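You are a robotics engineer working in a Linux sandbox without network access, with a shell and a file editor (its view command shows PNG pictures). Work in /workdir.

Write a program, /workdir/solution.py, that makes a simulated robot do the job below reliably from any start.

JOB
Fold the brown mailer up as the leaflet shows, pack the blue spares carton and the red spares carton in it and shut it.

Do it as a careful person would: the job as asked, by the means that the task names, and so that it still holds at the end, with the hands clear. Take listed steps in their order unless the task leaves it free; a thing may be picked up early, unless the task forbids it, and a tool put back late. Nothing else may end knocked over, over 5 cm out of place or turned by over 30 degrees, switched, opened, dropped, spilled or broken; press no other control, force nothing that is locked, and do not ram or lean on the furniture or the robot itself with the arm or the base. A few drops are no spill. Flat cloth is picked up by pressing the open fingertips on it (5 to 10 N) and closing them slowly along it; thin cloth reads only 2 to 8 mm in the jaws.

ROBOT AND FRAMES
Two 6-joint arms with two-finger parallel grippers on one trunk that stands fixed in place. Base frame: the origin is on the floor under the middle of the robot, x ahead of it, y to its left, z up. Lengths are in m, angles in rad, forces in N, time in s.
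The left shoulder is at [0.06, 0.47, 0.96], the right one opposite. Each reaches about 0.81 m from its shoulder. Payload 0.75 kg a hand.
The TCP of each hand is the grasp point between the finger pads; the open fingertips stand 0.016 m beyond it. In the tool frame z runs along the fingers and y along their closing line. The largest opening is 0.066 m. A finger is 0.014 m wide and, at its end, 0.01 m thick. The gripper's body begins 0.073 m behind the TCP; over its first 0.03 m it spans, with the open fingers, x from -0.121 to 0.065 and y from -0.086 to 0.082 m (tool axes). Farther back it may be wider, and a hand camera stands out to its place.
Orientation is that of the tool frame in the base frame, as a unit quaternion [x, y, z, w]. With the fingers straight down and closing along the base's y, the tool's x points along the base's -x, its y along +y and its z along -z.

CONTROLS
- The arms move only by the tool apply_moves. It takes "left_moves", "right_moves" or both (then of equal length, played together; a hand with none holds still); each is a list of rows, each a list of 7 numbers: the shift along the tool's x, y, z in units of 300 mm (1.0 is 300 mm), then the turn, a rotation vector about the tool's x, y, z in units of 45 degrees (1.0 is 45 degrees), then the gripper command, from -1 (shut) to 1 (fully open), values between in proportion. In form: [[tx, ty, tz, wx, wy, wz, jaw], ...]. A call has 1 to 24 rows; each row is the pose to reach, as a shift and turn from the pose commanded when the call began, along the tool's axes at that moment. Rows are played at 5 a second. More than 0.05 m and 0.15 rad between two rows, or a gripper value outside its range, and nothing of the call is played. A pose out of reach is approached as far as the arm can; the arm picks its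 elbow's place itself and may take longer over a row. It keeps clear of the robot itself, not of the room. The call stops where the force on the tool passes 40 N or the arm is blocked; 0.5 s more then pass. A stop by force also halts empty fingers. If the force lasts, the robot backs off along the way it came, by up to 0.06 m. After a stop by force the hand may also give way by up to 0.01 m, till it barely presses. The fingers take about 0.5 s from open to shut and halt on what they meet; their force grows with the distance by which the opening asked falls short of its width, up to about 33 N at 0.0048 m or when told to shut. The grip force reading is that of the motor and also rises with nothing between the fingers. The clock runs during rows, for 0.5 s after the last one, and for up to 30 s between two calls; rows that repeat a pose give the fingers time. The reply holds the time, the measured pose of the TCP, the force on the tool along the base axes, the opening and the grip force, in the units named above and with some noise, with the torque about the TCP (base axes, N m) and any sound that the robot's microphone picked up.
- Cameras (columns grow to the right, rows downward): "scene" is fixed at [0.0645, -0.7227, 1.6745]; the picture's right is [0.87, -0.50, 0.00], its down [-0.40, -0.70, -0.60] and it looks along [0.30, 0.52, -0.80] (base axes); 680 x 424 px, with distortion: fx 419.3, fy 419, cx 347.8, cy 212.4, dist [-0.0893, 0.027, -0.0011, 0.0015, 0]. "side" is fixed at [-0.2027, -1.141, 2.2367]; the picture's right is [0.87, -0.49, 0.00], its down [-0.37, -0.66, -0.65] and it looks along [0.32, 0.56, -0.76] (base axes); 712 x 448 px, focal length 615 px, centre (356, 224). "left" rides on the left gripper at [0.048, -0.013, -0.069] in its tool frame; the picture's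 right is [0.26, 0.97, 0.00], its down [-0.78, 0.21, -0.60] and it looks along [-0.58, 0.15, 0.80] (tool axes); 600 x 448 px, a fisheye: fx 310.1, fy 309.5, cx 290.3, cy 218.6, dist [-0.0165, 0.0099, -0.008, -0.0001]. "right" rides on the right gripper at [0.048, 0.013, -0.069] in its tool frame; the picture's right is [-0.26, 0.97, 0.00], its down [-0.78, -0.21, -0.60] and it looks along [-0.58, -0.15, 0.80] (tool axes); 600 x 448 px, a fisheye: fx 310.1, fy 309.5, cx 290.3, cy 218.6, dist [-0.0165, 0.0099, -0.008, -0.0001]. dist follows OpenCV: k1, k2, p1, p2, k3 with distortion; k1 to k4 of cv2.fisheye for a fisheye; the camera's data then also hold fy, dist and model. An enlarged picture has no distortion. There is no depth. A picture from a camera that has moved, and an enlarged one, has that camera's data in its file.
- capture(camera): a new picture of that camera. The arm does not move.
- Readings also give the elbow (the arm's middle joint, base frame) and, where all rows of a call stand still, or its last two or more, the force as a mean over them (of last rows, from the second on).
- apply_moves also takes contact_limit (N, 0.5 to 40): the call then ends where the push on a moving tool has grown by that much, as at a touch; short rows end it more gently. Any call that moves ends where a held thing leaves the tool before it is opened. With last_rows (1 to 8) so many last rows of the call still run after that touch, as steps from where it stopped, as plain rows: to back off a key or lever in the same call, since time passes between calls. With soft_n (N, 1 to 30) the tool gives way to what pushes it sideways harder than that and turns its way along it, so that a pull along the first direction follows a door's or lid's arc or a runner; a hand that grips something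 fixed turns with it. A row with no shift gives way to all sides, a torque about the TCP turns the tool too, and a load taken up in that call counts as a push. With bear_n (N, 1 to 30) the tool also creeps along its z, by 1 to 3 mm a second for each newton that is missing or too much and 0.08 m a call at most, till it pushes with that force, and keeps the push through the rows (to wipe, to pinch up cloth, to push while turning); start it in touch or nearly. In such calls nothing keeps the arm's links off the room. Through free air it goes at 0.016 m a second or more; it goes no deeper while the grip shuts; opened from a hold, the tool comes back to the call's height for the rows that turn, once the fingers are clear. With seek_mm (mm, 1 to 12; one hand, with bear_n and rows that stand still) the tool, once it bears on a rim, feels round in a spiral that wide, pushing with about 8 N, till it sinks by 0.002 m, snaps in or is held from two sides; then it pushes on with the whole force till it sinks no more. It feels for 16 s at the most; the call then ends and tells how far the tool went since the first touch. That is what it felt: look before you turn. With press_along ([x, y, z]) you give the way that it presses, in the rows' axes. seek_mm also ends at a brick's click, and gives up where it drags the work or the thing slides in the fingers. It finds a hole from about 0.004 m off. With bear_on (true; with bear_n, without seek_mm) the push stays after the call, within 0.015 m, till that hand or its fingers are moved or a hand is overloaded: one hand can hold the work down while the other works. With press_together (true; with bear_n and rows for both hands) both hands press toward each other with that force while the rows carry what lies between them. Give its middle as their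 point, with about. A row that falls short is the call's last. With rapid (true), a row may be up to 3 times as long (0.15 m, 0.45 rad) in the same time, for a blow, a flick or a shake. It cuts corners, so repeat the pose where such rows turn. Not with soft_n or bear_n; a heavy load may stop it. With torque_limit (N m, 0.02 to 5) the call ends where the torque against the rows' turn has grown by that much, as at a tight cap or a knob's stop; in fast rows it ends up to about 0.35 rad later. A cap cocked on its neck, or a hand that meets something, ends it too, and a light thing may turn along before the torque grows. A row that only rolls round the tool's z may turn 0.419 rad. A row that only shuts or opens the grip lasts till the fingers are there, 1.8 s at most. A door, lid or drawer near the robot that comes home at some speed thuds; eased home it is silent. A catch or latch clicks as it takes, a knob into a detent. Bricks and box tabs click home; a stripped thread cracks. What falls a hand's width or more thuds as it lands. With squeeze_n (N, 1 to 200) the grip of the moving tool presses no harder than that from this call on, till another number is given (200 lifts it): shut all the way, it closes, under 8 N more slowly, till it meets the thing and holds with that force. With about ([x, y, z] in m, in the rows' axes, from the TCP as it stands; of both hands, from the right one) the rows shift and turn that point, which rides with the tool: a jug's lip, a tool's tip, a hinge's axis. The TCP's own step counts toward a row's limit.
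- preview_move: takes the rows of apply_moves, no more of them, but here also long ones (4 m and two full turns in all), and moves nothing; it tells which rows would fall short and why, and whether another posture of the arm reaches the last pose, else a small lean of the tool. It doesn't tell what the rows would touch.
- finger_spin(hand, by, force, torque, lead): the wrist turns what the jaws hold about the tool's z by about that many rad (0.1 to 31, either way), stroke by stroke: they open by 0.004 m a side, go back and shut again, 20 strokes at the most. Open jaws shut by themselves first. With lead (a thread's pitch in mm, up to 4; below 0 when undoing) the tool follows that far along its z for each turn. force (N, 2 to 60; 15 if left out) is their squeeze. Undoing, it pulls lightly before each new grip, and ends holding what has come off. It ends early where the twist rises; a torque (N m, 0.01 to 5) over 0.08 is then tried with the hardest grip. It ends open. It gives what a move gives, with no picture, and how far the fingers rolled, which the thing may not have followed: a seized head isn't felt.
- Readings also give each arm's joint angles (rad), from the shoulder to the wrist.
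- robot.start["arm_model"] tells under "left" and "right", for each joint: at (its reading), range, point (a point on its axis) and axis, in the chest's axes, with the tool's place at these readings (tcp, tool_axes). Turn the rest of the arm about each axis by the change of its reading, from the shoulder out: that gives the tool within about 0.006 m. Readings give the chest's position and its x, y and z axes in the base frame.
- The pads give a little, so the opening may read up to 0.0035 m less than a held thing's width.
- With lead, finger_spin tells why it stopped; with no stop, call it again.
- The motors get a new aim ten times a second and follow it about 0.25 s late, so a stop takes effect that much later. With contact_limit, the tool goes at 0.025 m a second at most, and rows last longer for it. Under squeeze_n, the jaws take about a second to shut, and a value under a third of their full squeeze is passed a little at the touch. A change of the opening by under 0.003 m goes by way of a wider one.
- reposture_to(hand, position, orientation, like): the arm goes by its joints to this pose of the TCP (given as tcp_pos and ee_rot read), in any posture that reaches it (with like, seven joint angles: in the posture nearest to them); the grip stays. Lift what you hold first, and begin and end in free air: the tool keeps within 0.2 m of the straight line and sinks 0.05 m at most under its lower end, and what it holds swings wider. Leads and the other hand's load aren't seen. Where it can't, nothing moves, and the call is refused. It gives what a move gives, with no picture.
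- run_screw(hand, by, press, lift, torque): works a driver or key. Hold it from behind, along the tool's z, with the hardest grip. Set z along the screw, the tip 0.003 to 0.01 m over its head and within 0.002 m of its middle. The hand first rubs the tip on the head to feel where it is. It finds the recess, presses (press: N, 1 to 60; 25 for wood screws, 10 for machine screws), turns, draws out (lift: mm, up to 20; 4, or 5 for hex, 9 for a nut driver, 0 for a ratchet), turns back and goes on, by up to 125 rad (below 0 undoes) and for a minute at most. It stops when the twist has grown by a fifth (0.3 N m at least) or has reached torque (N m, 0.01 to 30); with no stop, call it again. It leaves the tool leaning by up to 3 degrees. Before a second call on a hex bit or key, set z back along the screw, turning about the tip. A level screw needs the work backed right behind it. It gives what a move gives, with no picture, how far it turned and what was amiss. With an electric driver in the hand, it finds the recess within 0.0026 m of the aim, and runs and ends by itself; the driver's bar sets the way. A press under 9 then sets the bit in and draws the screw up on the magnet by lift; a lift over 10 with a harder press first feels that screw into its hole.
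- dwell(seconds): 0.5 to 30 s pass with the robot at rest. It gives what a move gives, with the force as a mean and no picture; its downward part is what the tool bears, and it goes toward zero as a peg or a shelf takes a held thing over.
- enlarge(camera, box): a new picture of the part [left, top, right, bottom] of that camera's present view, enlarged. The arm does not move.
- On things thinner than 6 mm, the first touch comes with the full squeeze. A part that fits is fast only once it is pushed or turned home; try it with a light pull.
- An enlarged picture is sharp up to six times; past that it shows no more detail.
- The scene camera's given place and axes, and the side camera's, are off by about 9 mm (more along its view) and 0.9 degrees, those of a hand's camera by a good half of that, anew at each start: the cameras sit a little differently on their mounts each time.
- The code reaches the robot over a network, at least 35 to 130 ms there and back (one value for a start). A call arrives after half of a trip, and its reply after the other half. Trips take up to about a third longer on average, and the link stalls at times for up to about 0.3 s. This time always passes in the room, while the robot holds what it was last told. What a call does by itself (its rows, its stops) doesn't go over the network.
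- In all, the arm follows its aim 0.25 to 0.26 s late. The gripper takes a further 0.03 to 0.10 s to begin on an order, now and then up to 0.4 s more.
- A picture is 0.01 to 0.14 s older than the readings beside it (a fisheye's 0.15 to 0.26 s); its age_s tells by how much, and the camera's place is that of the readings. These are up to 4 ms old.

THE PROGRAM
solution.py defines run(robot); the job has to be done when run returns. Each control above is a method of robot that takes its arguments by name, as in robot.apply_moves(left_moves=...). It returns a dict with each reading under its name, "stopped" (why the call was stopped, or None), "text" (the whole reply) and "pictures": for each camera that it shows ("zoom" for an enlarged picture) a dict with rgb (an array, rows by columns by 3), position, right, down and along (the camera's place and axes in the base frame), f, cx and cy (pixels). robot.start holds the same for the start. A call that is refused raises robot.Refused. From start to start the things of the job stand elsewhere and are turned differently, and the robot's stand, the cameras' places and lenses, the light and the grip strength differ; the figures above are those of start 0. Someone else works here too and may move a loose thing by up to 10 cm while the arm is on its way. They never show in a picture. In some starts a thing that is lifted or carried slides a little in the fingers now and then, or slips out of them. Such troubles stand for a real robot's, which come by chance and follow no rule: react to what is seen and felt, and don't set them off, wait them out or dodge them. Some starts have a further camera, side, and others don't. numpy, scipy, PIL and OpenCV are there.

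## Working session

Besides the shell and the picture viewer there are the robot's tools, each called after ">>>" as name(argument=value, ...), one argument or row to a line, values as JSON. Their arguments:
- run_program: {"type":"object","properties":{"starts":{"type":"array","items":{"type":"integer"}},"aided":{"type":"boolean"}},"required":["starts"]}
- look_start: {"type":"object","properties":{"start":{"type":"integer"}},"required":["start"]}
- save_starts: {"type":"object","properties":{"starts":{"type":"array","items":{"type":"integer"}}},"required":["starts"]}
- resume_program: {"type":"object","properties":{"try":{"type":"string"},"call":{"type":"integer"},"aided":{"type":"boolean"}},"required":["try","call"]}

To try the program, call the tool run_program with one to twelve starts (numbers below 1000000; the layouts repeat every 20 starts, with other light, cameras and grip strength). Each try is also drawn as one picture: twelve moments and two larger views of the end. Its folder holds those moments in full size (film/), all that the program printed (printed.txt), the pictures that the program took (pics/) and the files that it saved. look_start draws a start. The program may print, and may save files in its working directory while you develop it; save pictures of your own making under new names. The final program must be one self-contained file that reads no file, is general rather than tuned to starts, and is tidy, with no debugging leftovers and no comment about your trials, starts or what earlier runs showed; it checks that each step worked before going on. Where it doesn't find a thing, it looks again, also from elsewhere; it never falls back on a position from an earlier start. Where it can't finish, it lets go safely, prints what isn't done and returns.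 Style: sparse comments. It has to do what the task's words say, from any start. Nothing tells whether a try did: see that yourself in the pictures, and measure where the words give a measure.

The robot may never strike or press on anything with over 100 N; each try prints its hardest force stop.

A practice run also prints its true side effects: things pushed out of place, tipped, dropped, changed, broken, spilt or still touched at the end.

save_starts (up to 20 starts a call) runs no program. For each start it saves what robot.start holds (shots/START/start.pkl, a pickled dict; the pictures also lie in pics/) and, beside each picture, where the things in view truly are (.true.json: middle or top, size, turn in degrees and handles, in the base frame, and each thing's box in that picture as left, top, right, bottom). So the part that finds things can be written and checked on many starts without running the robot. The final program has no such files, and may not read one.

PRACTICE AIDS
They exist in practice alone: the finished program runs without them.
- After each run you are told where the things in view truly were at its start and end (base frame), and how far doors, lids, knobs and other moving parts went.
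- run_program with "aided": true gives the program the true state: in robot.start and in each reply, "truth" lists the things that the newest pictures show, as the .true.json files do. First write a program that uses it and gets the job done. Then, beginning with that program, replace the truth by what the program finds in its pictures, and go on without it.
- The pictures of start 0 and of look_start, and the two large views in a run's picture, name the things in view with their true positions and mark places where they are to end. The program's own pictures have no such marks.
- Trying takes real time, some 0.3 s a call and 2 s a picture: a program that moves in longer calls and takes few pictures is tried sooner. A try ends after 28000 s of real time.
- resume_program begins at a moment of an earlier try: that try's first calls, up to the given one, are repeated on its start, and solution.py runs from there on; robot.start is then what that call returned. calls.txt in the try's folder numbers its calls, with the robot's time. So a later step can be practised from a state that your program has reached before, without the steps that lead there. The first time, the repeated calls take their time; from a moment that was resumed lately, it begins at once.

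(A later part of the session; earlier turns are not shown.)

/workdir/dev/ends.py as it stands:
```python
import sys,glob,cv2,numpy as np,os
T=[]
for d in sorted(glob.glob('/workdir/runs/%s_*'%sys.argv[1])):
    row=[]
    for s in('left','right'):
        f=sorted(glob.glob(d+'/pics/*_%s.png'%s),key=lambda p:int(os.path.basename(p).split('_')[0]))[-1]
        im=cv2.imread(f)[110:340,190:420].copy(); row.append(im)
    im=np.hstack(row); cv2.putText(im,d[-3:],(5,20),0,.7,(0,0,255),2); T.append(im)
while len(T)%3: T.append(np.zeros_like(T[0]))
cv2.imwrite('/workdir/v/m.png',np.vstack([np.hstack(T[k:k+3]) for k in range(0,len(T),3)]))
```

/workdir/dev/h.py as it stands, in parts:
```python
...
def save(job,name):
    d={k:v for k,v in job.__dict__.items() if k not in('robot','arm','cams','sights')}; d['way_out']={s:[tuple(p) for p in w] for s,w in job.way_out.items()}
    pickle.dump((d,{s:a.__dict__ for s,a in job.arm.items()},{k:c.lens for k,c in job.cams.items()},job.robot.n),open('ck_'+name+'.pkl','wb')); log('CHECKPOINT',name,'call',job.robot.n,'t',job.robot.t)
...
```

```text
truly, at the start (base frame, m): brown mailer middle [0.434, 0.154, 0.741], turned 55.0 degrees; blue spares carton middle [0.379, -0.136, 0.748], turned 68.0 degrees; brown mailer inside top [0.43, 0.156, 0.743], turned 55.0 degrees; red spares carton middle [0.558, -0.118, 0.748], turned -135.0 degrees; brown mailer left inner wall middle [0.327, 0.001, 0.741], turned to -0.0 degrees (shut 90.0, open 0.0); brown mailer back wall middle [0.367, 0.2, 0.741], turned to -0.0 degrees (shut 90.0, open 0.0); brown mailer lid middle [0.303, 0.245, 0.741], turned to -0.0 degrees (shut 90.0, open 0.0); brown mailer left wall top middle [0.345, 0.026, 0.741], turned to -0.0 degrees (shut 90.0, open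 0.0); brown mailer right lid wing middle [0.361, 0.329, 0.741], turned to 0.0 degrees (shut 90.0, open 0.0); brown mailer right back ear middle [0.433, 0.291, 0.741], turned to 0.0 degrees (shut 90.0, open 0.0); brown mailer tuck flap middle [0.241, 0.288, 0.741], turned to -0.0 degrees (shut 90.0, open 0.0); brown mailer left front ear middle [0.434, 0.016, 0.741], turned to -0.0 degrees (shut 90.0, open 0.0); brown mailer left lid wing middle [0.244, 0.16, 0.741], turned to 0.0 degrees (shut 90.0, open 0.0); brown mailer left back ear middle [0.305, 0.106, 0.741], turned to 0.0 degrees (shut 90.0, open 0.0); brown mailer left outer wall middle [0.364, 0.053, 0.741], turned to -0.0 degrees (shut 90.0, open 0.0); brown mailer right outer wall middle [0.504, 0.254, 0.741], turned to -0.0 degrees (shut 90.0, open 0.0)
truly, at the end (base frame, m): brown mailer middle [0.376, 0.052, 0.741], turned -90.0 degrees; blue spares carton middle [0.364, 0.085, 0.751], turned 0.0 degrees; brown mailer inside top [0.38, 0.052, 0.743], turned -90.0 degrees; red spares carton middle [0.361, 0.019, 0.751], turned -180.0 degrees; brown mailer left wall top middle [0.376, 0.142, 0.8], turned to 79.3 degrees (shut 90.0, open 0.0); brown mailer right wall top middle [0.375, -0.038, 0.8], turned to 83.7 degrees (shut 90.0, open 0.0); brown mailer left outer wall middle [0.376, 0.146, 0.771], turned to 89.6 degrees (shut 90.0, open 0.0); brown mailer right outer wall middle [0.375, -0.041, 0.771], turned to 89.5 degrees (shut 90.0, open 0.0); brown mailer left front ear middle [0.347, 0.142, 0.769], turned to 89.5 degrees (shut 90.0, open 0.0); brown mailer left inner wall middle [0.376, 0.139, 0.773], turned to 99.9 degrees (shut 90.0, open 0.0); brown mailer right front ear middle [0.346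, -0.038, 0.769], turned to 89.4 degrees (shut 90.0, open 0.0); brown mailer left lid wing middle [0.377, 0.131, 0.776], turned to 99.8 degrees (shut 90.0, open 0.0); brown mailer right inner wall middle [0.375, -0.034, 0.772], turned to 95.5 degrees (shut 90.0, open 0.0); brown mailer right lid wing middle [0.377, -0.025, 0.777], turned to 103.3 degrees (shut 90.0, open 0.0); brown mailer left back ear middle [0.405, 0.142, 0.769], turned to 89.5 degrees (shut 90.0, open 0.0); brown mailer right back ear middle [0.404, -0.038, 0.769], turned to 89.5 degrees (shut 90.0, open 0.0)
truly, parts that move: brown mailer left inner wall turns from 90 (shut) to 0 (open) degrees: -0 at the start, -1.1 to 107.7 on the way, 99.9 at the end; brown mailer back wall turns from 90 (shut) to 0 (open) degrees: -0 at the start, -0 to 144.3 on the way, 90.9 at the end; brown mailer lid turns from 90 (shut) to 0 (open) degrees: -0 at the start, -0.1 to 91.8 on the way, 91.8 at the end; brown mailer left wall top turns from 90 (shut) to 0 (open) degrees: -0 at the start, -1.5 to 88.8 on the way, 79.3 at the end; brown mailer right lid wing turns from 90 (shut) to 0 (open) degrees: 0 at the start, 0 to 172 on the way, 103.3 at the end; brown mailer right back ear turns from 90 (shut) to 0 (open) degrees: 0 at the start, -17.8 to 162.1 on the way, 89.5 at the end; brown mailer tuck flap turns from 90 (shut) to 0 (open) degrees: -0 at the start, -0 to 116.2 on the way, 87.7 at the end; brown mailer left front ear turns from 90 (shut) to 0 (open) degrees: -0 at the start, -29 to 164.8 on the way, 89.5 at the end
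The mailer is folded, packed and shut.

start 728: the program ran to its end; ended at 1096 s after 388 calls; force stops 0; side effects: none; picture: runs/084_start728/film.png
truly, at the start (base frame, m): brown mailer middle [0.347, 0.131, 0.741], turned -118.0 degrees; blue spares carton middle [0.654, 0.114, 0.748], turned 162.0 degrees; brown mailer inside top [0.351, 0.129, 0.743], turned -118.0 degrees; red spares carton middle [0.64, -0.074, 0.748], turned 78.0 degrees; brown mailer left outer wall middle [0.405, 0.239, 0.741], turned to -0.0 degrees (shut 90.0, open 0.0); brown mailer left front ear middle [0.33, 0.268, 0.741], turned to -0.0 degrees (shut 90.0, open 0.0); brown mailer left wall top middle [0.42, 0.268, 0.741], turned to -0.0 degrees (shut 90.0, open 0.0); brown mailer front wall middle [0.276, 0.169, 0.741], turned to 0.0 degrees (shut 90.0, open 0.0); brown mailer left inner wall middle [0.435, 0.295, 0.741], turned to -0.0 degrees (shut 90.0, open 0.0); brown mailer left back ear middle [0.47, 0.193, 0.741], turned to 0.0 degrees (shut 90.0, open 0.0); brown mailer back wall middle [0.418, 0.093, 0.741], turned to -0.0 degrees (shut 90.0, open 0.0); brown mailer left lid wing middle [0.537, 0.147, 0.741], turned to 0.0 degrees (shut 90.0, open 0.0); brown mailer right front ear middle [0.224, 0.069, 0.741], turned to -0.0 degrees (shut 90.0, open 0.0); brown mailer right outer wall middle [0.289, 0.023, 0.741], turned to -0.0 degrees (shut 90.0, open 0.0); brown mailer lid middle [0.488, 0.056, 0.741], turned to -0.0 degrees (shut 90.0, open 0.0); brown mailer right back ear middle [0.364, -0.005, 0.741], turned to 0.0 degrees (shut 90.0, open 0.0)
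truly, at the end (base frame, m): brown mailer middle [0.374, 0.076, 0.741], turned -88.0 degrees; blue spares carton middle [0.364, 0.108, 0.751], turned -178.0 degrees; brown mailer inside top [0.378, 0.076, 0.743], turned -88.0 degrees; red spares carton middle [0.364, 0.042, 0.751], turned 2.0 degrees; brown mailer left wall top middle [0.371, 0.166, 0.8], turned to 79.4 degrees (shut 90.0, open 0.0); brown mailer right wall top middle [0.377, -0.014, 0.8], turned to 79.4 degrees (shut 90.0, open 0.0); brown mailer left outer wall middle [0.371, 0.169, 0.771], turned to 89.6 degrees (shut 90.0, open 0.0); brown mailer right outer wall middle [0.377, -0.018, 0.771], turned to 89.6 degrees (shut 90.0, open 0.0); brown mailer left front ear middle [0.342, 0.165, 0.769], turned to 89.5 degrees (shut 90.0, open 0.0); brown mailer left inner wall middle [0.371, 0.162, 0.773], turned to 99.8 degrees (shut 90.0, open 0.0); brown mailer right front ear middle [0.347, -0.015, 0.769], turned to 89.5 degrees (shut 90.0, open 0.0); brown mailer right inner wall middle [0.377, -0.011, 0.773], turned to 99.8 degrees (shut 90.0, open 0.0); brown mailer left lid wing middle [0.373, 0.154, 0.776], turned to 99.8 degrees (shut 90.0, open 0.0); brown mailer right lid wing middle [0.377, -0.001, 0.777], turned to 103.3 degrees (shut 90.0, open 0.0); brown mailer left back ear middle [0.4, 0.167, 0.769], turned to 89.5 degrees (shut 90.0, open 0.0); brown mailer right back ear middle [0.405, -0.013, 0.769], turned to 89.5 degrees (shut 90.0, open 0.0)
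truly, parts that move: brown mailer left outer wall turns from 90 (shut) to 0 (open) degrees: -0 at the start, -0 to 90.6 on the way, 89.6 at the end; brown mailer left front ear turns from 90 (shut) to 0 (open) degrees: -0 at the start, -28 to 166.9 on the way, 89.5 at the end; brown mailer left wall top turns from 90 (shut) to 0 (open) degrees: -0 at the start, -0.4 to 83.8 on the way, 79.4 at the end; brown mailer front wall turns from 90 (shut) to 0 (open) degrees: 0 at the start, 0 to 147 on the way, 89.1 at the end; brown mailer left inner wall turns from 90 (shut) to 0 (open) degrees: -0 at the start, -0 to 105.1 on the way, 99.8 at the end; brown mailer left back ear turns from 90 (shut) to 0 (open) degrees: 0 at the start, -21.6 to 167.3 on the way, 89.5 at the end; brown mailer back wall turns from 90 (shut) to 0 (open) degrees: -0 at the start, -0 to 145.7 on the way, 91.3 at the end; brown mailer left lid wing turns from 90 (shut) to 0 (open) degrees: 0 at the start, 0 to 172 on the way, 99.8 at the end
The mailer is folded, packed and shut.

start 734: the program ran to its end; ended at 1115 s after 382 calls; force stops 0; side effects: none; picture: runs/084_start734/film.png
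truly, at the start (base frame, m): brown mailer middle [0.394, 0.075, 0.741], turned 57.0 degrees; blue spares carton middle [0.564, -0.021, 0.748], turned 117.0 degrees; brown mailer inside top [0.39, 0.077, 0.743], turned 57.0 degrees; red spares carton middle [0.545, -0.152, 0.748], turned 12.0 degrees; brown mailer back wall middle [0.326, 0.119, 0.741], turned to -0.0 degrees (shut 90.0, open 0.0); brown mailer lid middle [0.26, 0.162, 0.741], turned to -0.0 degrees (shut 90.0, open 0.0); brown mailer right back ear middle [0.389, 0.212, 0.741], turned to 0.0 degrees (shut 90.0, open 0.0); brown mailer right lid wing middle [0.316, 0.248, 0.741], turned to 0.0 degrees (shut 90.0, open 0.0); brown mailer left back ear middle [0.266, 0.024, 0.741], turned to 0.0 degrees (shut 90.0, open 0.0); brown mailer tuck flap middle [0.197, 0.203, 0.741], turned to -0.0 degrees (shut 90.0, open 0.0); brown mailer left lid wing middle [0.204, 0.076, 0.741], turned to 0.0 degrees (shut 90.0, open 0.0); brown mailer right outer wall middle [0.461, 0.177, 0.741], turned to -0.0 degrees (shut 90.0, open 0.0); brown mailer left inner wall middle [0.292, -0.081, 0.741], turned to 0.0 degrees (shut 90.0, open 0.0); brown mailer right wall top middle [0.478, 0.205, 0.741], turned to -0.0 degrees (shut 90.0, open 0.0); brown mailer left wall top middle [0.309, -0.055, 0.741], turned to -0.0 degrees (shut 90.0, open 0.0); brown mailer left outer wall middle [0.327, -0.028, 0.741], turned to -0.0 degrees (shut 90.0, open 0.0)
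truly, at the end (base frame, m): brown mailer middle [0.372, 0.069, 0.741], turned -89.0 degrees; blue spares carton middle [0.365, 0.035, 0.751], turned 1.0 degrees; brown mailer inside top [0.376, 0.069, 0.743], turned -89.0 degrees; red spares carton middle [0.363, 0.102, 0.751], turned -1.0 degrees; brown mailer left wall top middle [0.371, 0.159, 0.8], turned to 82.2 degrees (shut 90.0, open 0.0); brown mailer right wall top middle [0.373, -0.021, 0.8], turned to 82.5 degrees (shut 90.0, open 0.0); brown mailer left outer wall middle [0.371, 0.162, 0.771], turned to 89.6 degrees (shut 90.0, open 0.0); brown mailer right outer wall middle [0.373, -0.025, 0.771], turned to 89.6 degrees (shut 90.0, open 0.0); brown mailer left front ear middle [0.341, 0.159, 0.769], turned to 89.4 degrees (shut 90.0, open 0.0); brown mailer right front ear middle [0.344, -0.022, 0.769], turned to 89.4 degrees (shut 90.0, open 0.0); brown mailer left inner wall middle [0.371, 0.155, 0.772], turned to 97.0 degrees (shut 90.0, open 0.0); brown mailer right inner wall middle [0.373, -0.018, 0.772], turned to 96.7 degrees (shut 90.0, open 0.0); brown mailer left lid wing middle [0.372, 0.147, 0.776], turned to 100.0 degrees (shut 90.0, open 0.0); brown mailer right lid wing middle [0.374, -0.008, 0.777], turned to 103.3 degrees (shut 90.0, open 0.0); brown mailer left back ear middle [0.399, 0.159, 0.769], turned to 89.5 degrees (shut 90.0, open 0.0); brown mailer right back ear middle [0.401, -0.021, 0.769], turned to 89.5 degrees (shut 90.0, open 0.0)
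truly, parts that move: brown mailer back wall turns from 90 (shut) to 0 (open) degrees: -0 at the start, -0 to 144.8 on the way, 91.2 at the end; brown mailer lid turns from 90 (shut) to 0 (open) degrees: -0 at the start, -0 to 91.4 on the way, 91.4 at the end; brown mailer right back ear turns from 90 (shut) to 0 (open) degrees: 0 at the start, -19.1 to 159.8 on the way, 89.5 at the end; brown mailer right lid wing turns from 90 (shut) to 0 (open) degrees: 0 at the start, 0 to 172 on the way, 103.3 at the end; brown mailer left back ear turns from 90 (shut) to 0 (open) degrees: 0 at the start, -19.1 to 163.1 on the way, 89.5 at the end; brown mailer tuck flap turns from 90 (shut) to 0 (open) degrees: -0 at the start, -0 to 116.2 on the way, 88.1 at the end; brown mailer left lid wing turns from 90 (shut) to 0 (open) degrees: 0 at the start, 0 to 172 on the way, 100 at the end; brown mailer right outer wall turns from 90 (shut) to 0 (open) degrees: -0 at the start, -0.9 to 90.7 on the way, 89.6 at the end
The mailer is folded, packed and shut.

start 737: the program ran to its end; ended at 1084 s after 374 calls; force stops 0; side effects: none; picture: runs/084_start737/film.png
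truly, at the start (base frame, m): brown mailer middle [0.37, 0.008, 0.741], turned 47.0 degrees; blue spares carton middle [0.591, -0.102, 0.748], turned -75.0 degrees; brown mailer inside top [0.368, 0.011, 0.743], turned 47.0 degrees; red spares carton middle [0.666, -0.18, 0.748], turned 34.0 degrees; brown mailer right back ear middle [0.389, 0.144, 0.741], turned to 0.0 degrees (shut 90.0, open 0.0); brown mailer back wall middle [0.311, 0.063, 0.741], turned to -0.0 degrees (shut 90.0, open 0.0); brown mailer right lid wing middle [0.324, 0.192, 0.741], turned to 0.0 degrees (shut 90.0, open 0.0); brown mailer lid middle [0.254, 0.117, 0.741], turned to -0.0 degrees (shut 90.0, open 0.0); brown mailer left front ear middle [0.352, -0.128, 0.741], turned to -0.0 degrees (shut 90.0, open 0.0); brown mailer right outer wall middle [0.454, 0.098, 0.741], turned to -0.0 degrees (shut 90.0, open 0.0); brown mailer tuck flap middle [0.199, 0.168, 0.741], turned to -0.0 degrees (shut 90.0, open 0.0); brown mailer right wall top middle [0.476, 0.121, 0.741], turned to -0.0 degrees (shut 90.0, open 0.0); brown mailer left wall top middle [0.265, -0.105, 0.741], turned to -0.0 degrees (shut 90.0, open 0.0); brown mailer left inner wall middle [0.243, -0.128, 0.741], turned to 0.0 degrees (shut 90.0, open 0.0); brown mailer left outer wall middle [0.287, -0.082, 0.741], turned to -0.0 degrees (shut 90.0, open 0.0); brown mailer left lid wing middle [0.183, 0.041, 0.741], turned to 0.0 degrees (shut 90.0, open 0.0)
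truly, at the end (base frame, m): brown mailer middle [0.368, 0.058, 0.741], turned -94.0 degrees; blue spares carton middle [0.354, 0.093, 0.751], turned 175.0 degrees; brown mailer inside top [0.372, 0.058, 0.743], turned -94.0 degrees; red spares carton middle [0.356, 0.025, 0.751], turned -4.0 degrees; brown mailer right wall top middle [0.361, -0.032, 0.8], turned to 81.1 degrees (shut 90.0, open 0.0); brown mailer left wall top middle [0.374, 0.148, 0.8], turned to 82.2 degrees (shut 90.0, open 0.0); brown mailer right outer wall middle [0.361, -0.035, 0.771], turned to 89.6 degrees (shut 90.0, open 0.0); brown mailer left outer wall middle [0.374, 0.152, 0.771], turned to 89.6 degrees (shut 90.0, open 0.0); brown mailer right front ear middle [0.332, -0.03, 0.769], turned to 89.4 degrees (shut 90.0, open 0.0); brown mailer left front ear middle [0.345, 0.15, 0.769], turned to 89.5 degrees (shut 90.0, open 0.0); brown mailer right inner wall middle [0.362, -0.028, 0.772], turned to 98.1 degrees (shut 90.0, open 0.0); brown mailer left inner wall middle [0.374, 0.144, 0.772], turned to 97.1 degrees (shut 90.0, open 0.0); brown mailer left lid wing middle [0.374, 0.136, 0.776], turned to 99.7 degrees (shut 90.0, open 0.0); brown mailer right lid wing middle [0.363, -0.019, 0.777], turned to 103.3 degrees (shut 90.0, open 0.0); brown mailer right back ear middle [0.39, -0.034, 0.769], turned to 89.5 degrees (shut 90.0, open 0.0); brown mailer left back ear middle [0.402, 0.146, 0.769], turned to 89.5 degrees (shut 90.0, open 0.0)
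truly, parts that move: brown mailer right back ear turns from 90 (shut) to 0 (open) degrees: 0 at the start, -26.3 to 160.1 on the way, 89.5 at the end; brown mailer back wall turns from 90 (shut) to 0 (open) degrees: -0 at the start, -0.1 to 147.4 on the way, 91.3 at the end; brown mailer right lid wing turns from 90 (shut) to 0 (open) degrees: 0 at the start, 0 to 172 on the way, 103.3 at the end; brown mailer lid turns from 90 (shut) to 0 (open) degrees: -0 at the start, -0.1 to 91.4 on the way, 91.4 at the end; brown mailer left front ear turns from 90 (shut) to 0 (open) degrees: -0 at the start, -27.9 to 166.9 on the way, 89.5 at the end; brown mailer right outer wall turns from 90 (shut) to 0 (open) degrees: -0 at the start, -0.7 to 90.5 on the way, 89.6 at the end; brown mailer tuck flap turns from 90 (shut) to 0 (open) degrees: -0 at the start, -0.1 to 116.3 on the way, 88.1 at the end; brown mailer right wall top turns from 90 (shut) to 0 (open) degrees: -0 at the start, -0.5 to 93 on the way, 81.1 at the end
The mailer is folded, packed and shut.
```

```bash
cd /workdir && cmp solution.py final_083.py && echo same && python3 dev/ends.py 084; ls runs/084_start712/pics | grep png | tail -30; echo; ls runs/084_start719/pics | grep png | tail -30
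```

```text
same
275_left.png
276_right.png
284_left.png
285_right.png
288_right.png
300_right.png
302_left.png
303_right.png
305_right.png
311_right.png
314_left.png
315_right.png
318_right.png
328_right.png
331_left.png
332_right.png
339_left.png
340_right.png
343_left.png
353_left.png
356_left.png
357_right.png
361_right.png
369_left.png
378_left.png
392_left.png
393_right.png
397_right.png
406_left.png
407_right.png

286_left.png
287_right.png
296_left.png
297_right.png
299_right.png
308_right.png
311_left.png
312_right.png
314_right.png
320_right.png
322_left.png
323_right.png
325_right.png
335_right.png
337_left.png
338_right.png
345_left.png
346_right.png
350_left.png
359_left.png
363_left.png
364_right.png
367_right.png
375_left.png
384_left.png
394_left.png
395_right.png
398_right.png
407_left.png
408_right.png
```

View /workdir/v/m.png

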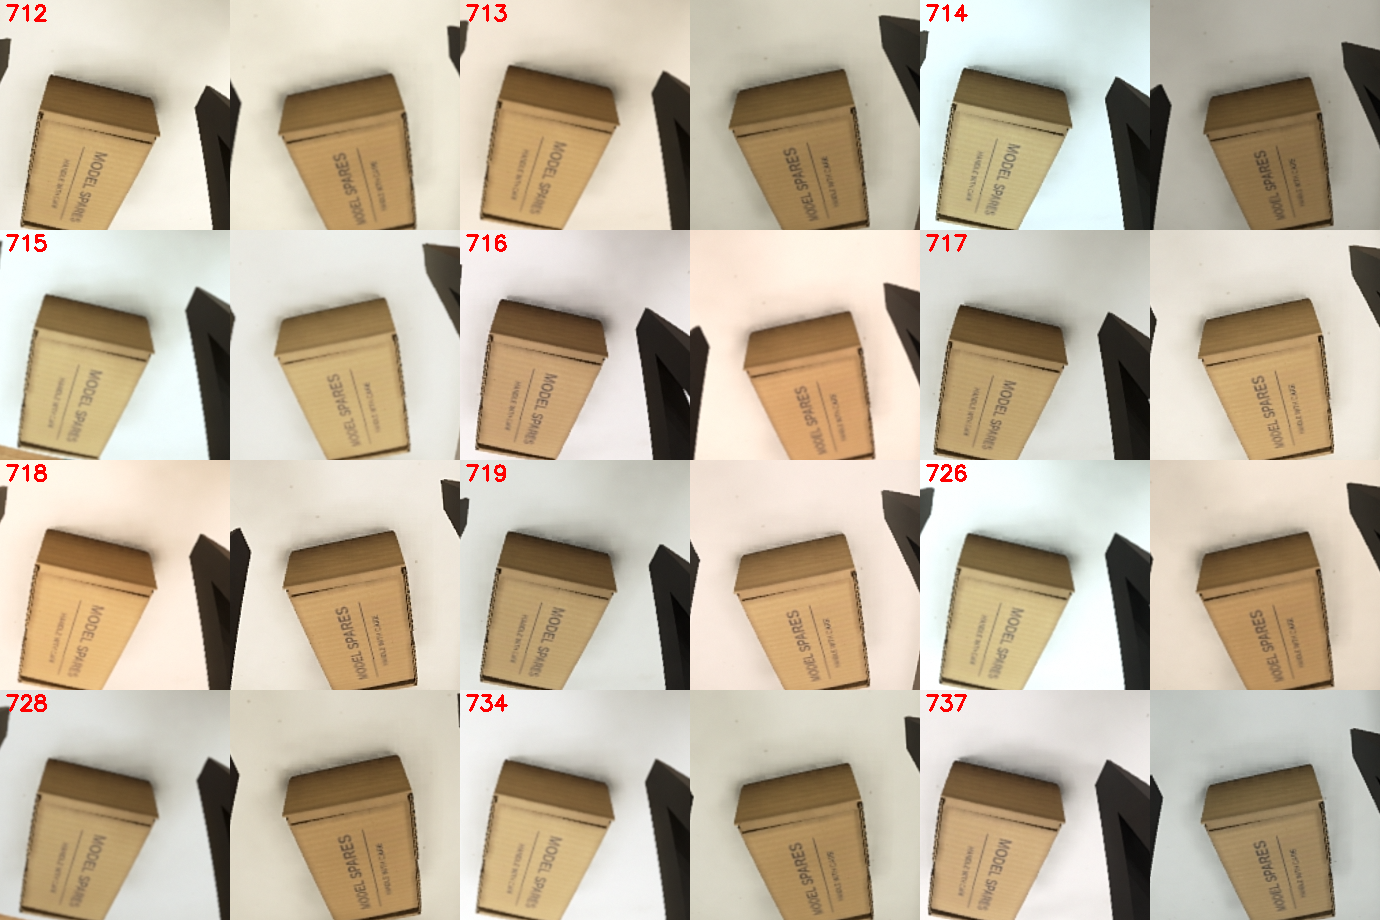

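```bash
cd /workdir && python3 - <<'E'
from PIL import Image, ImageDraw
import glob,os
for s in (712,719):
    fs=sorted(glob.glob(f'runs/084_start{s}/pics/*.png'))[-18:-6]
    W,H=450,336
    m=Image.new('RGB',(W*4,H*3))
    for i,f in enumerate(fs):
        im=Image.open(f).convert('RGB').resize((W,H))
        ImageDraw.Draw(im).text((4,4),f'{s} '+os.path.basename(f),fill=(255,255,0))
        m.paste(im,((i%4)*W,(i//4)*H))
    m.save(f'v/in_{s}.png')
E
```

```text
(no output)
```

View /workdir/v/in_712.png

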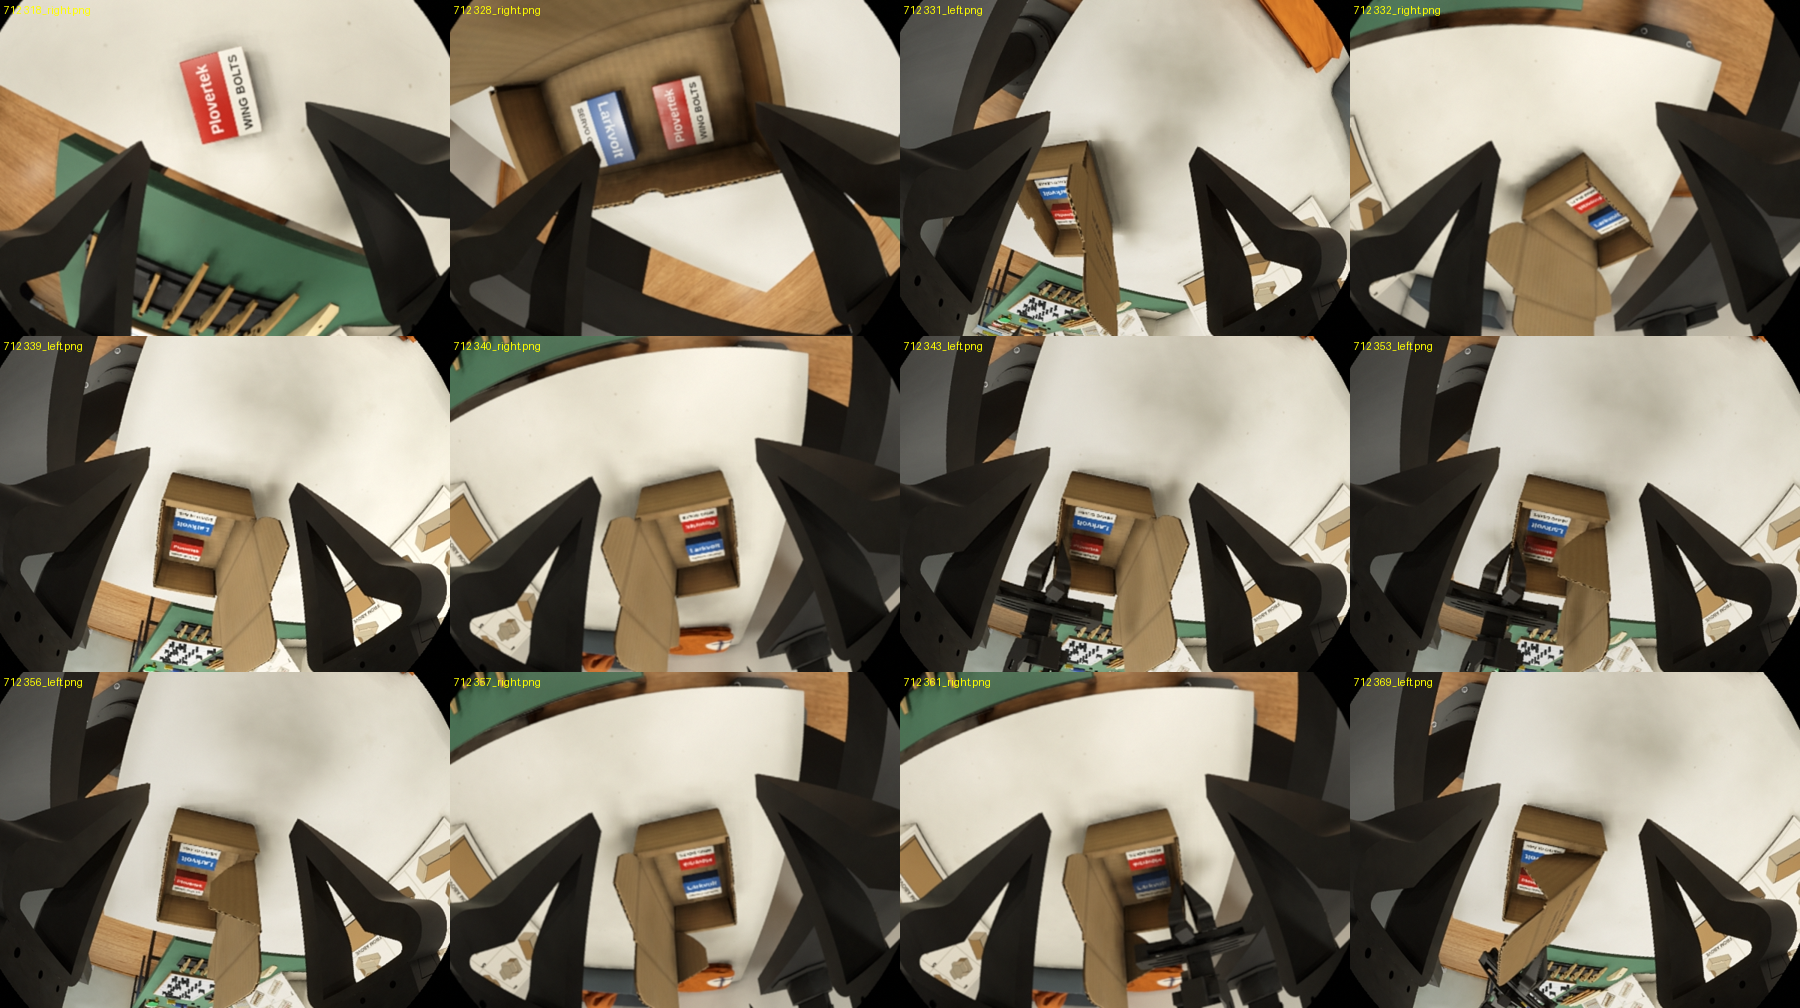

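View /workdir/v/in_719.png

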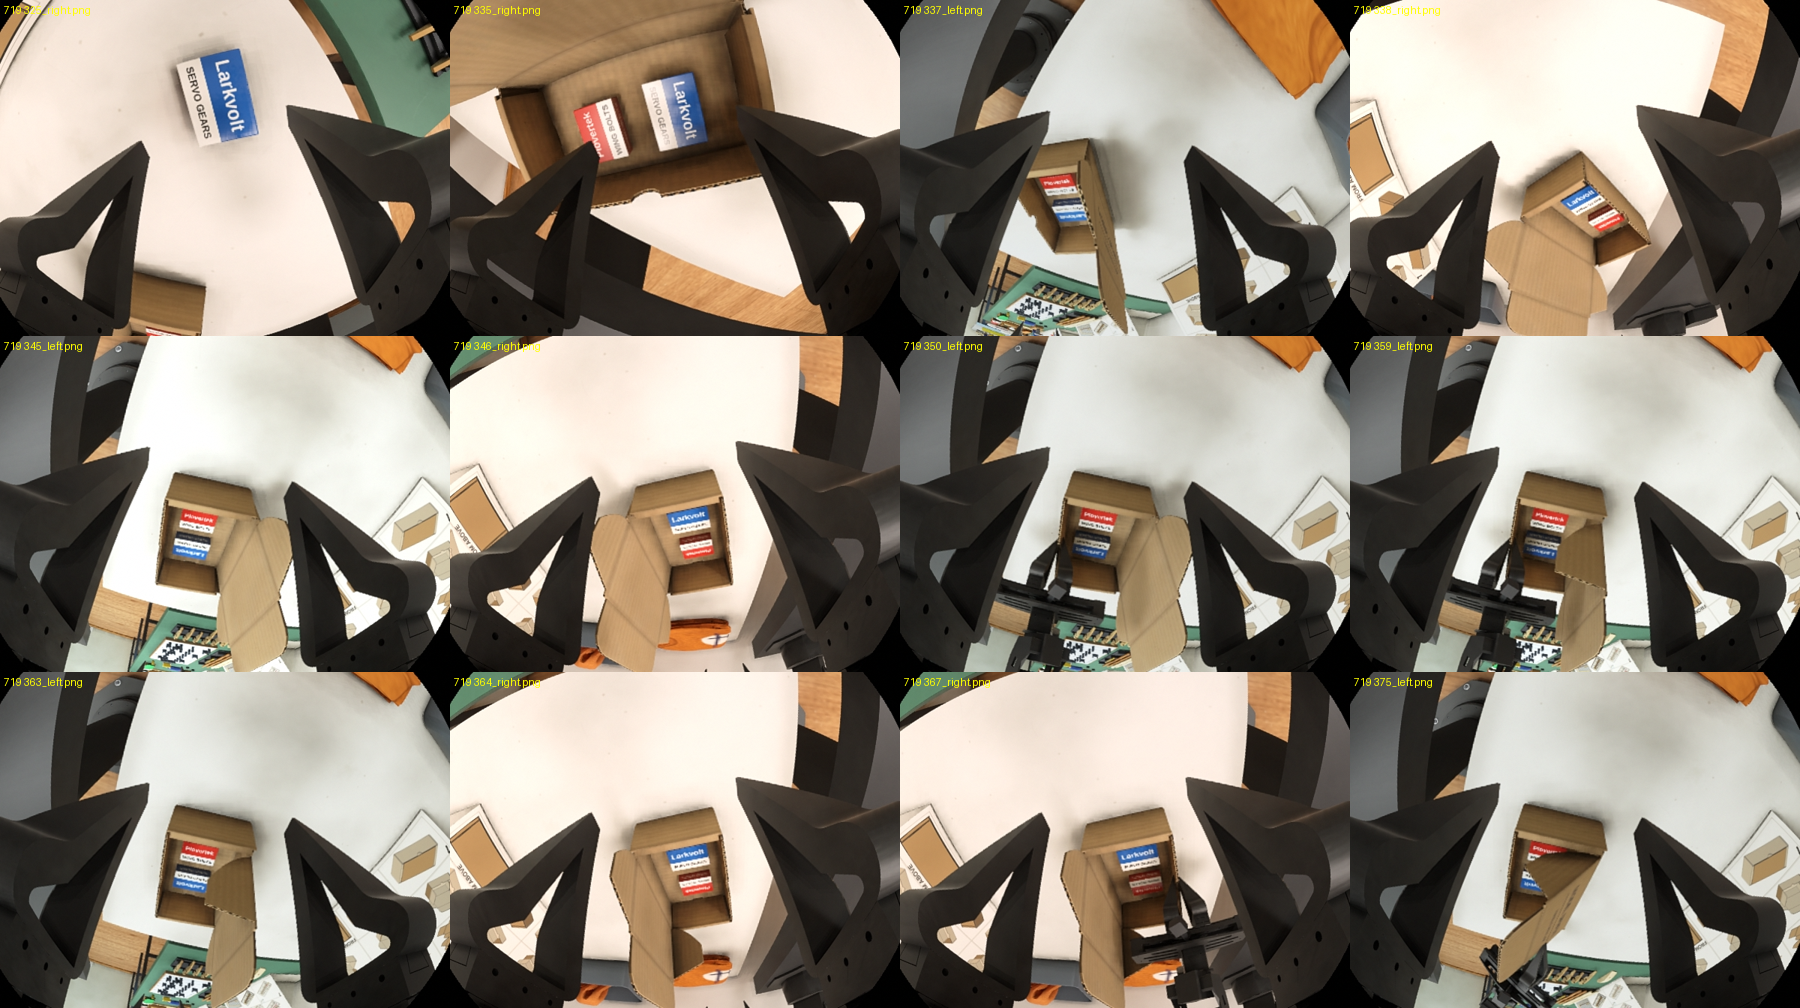

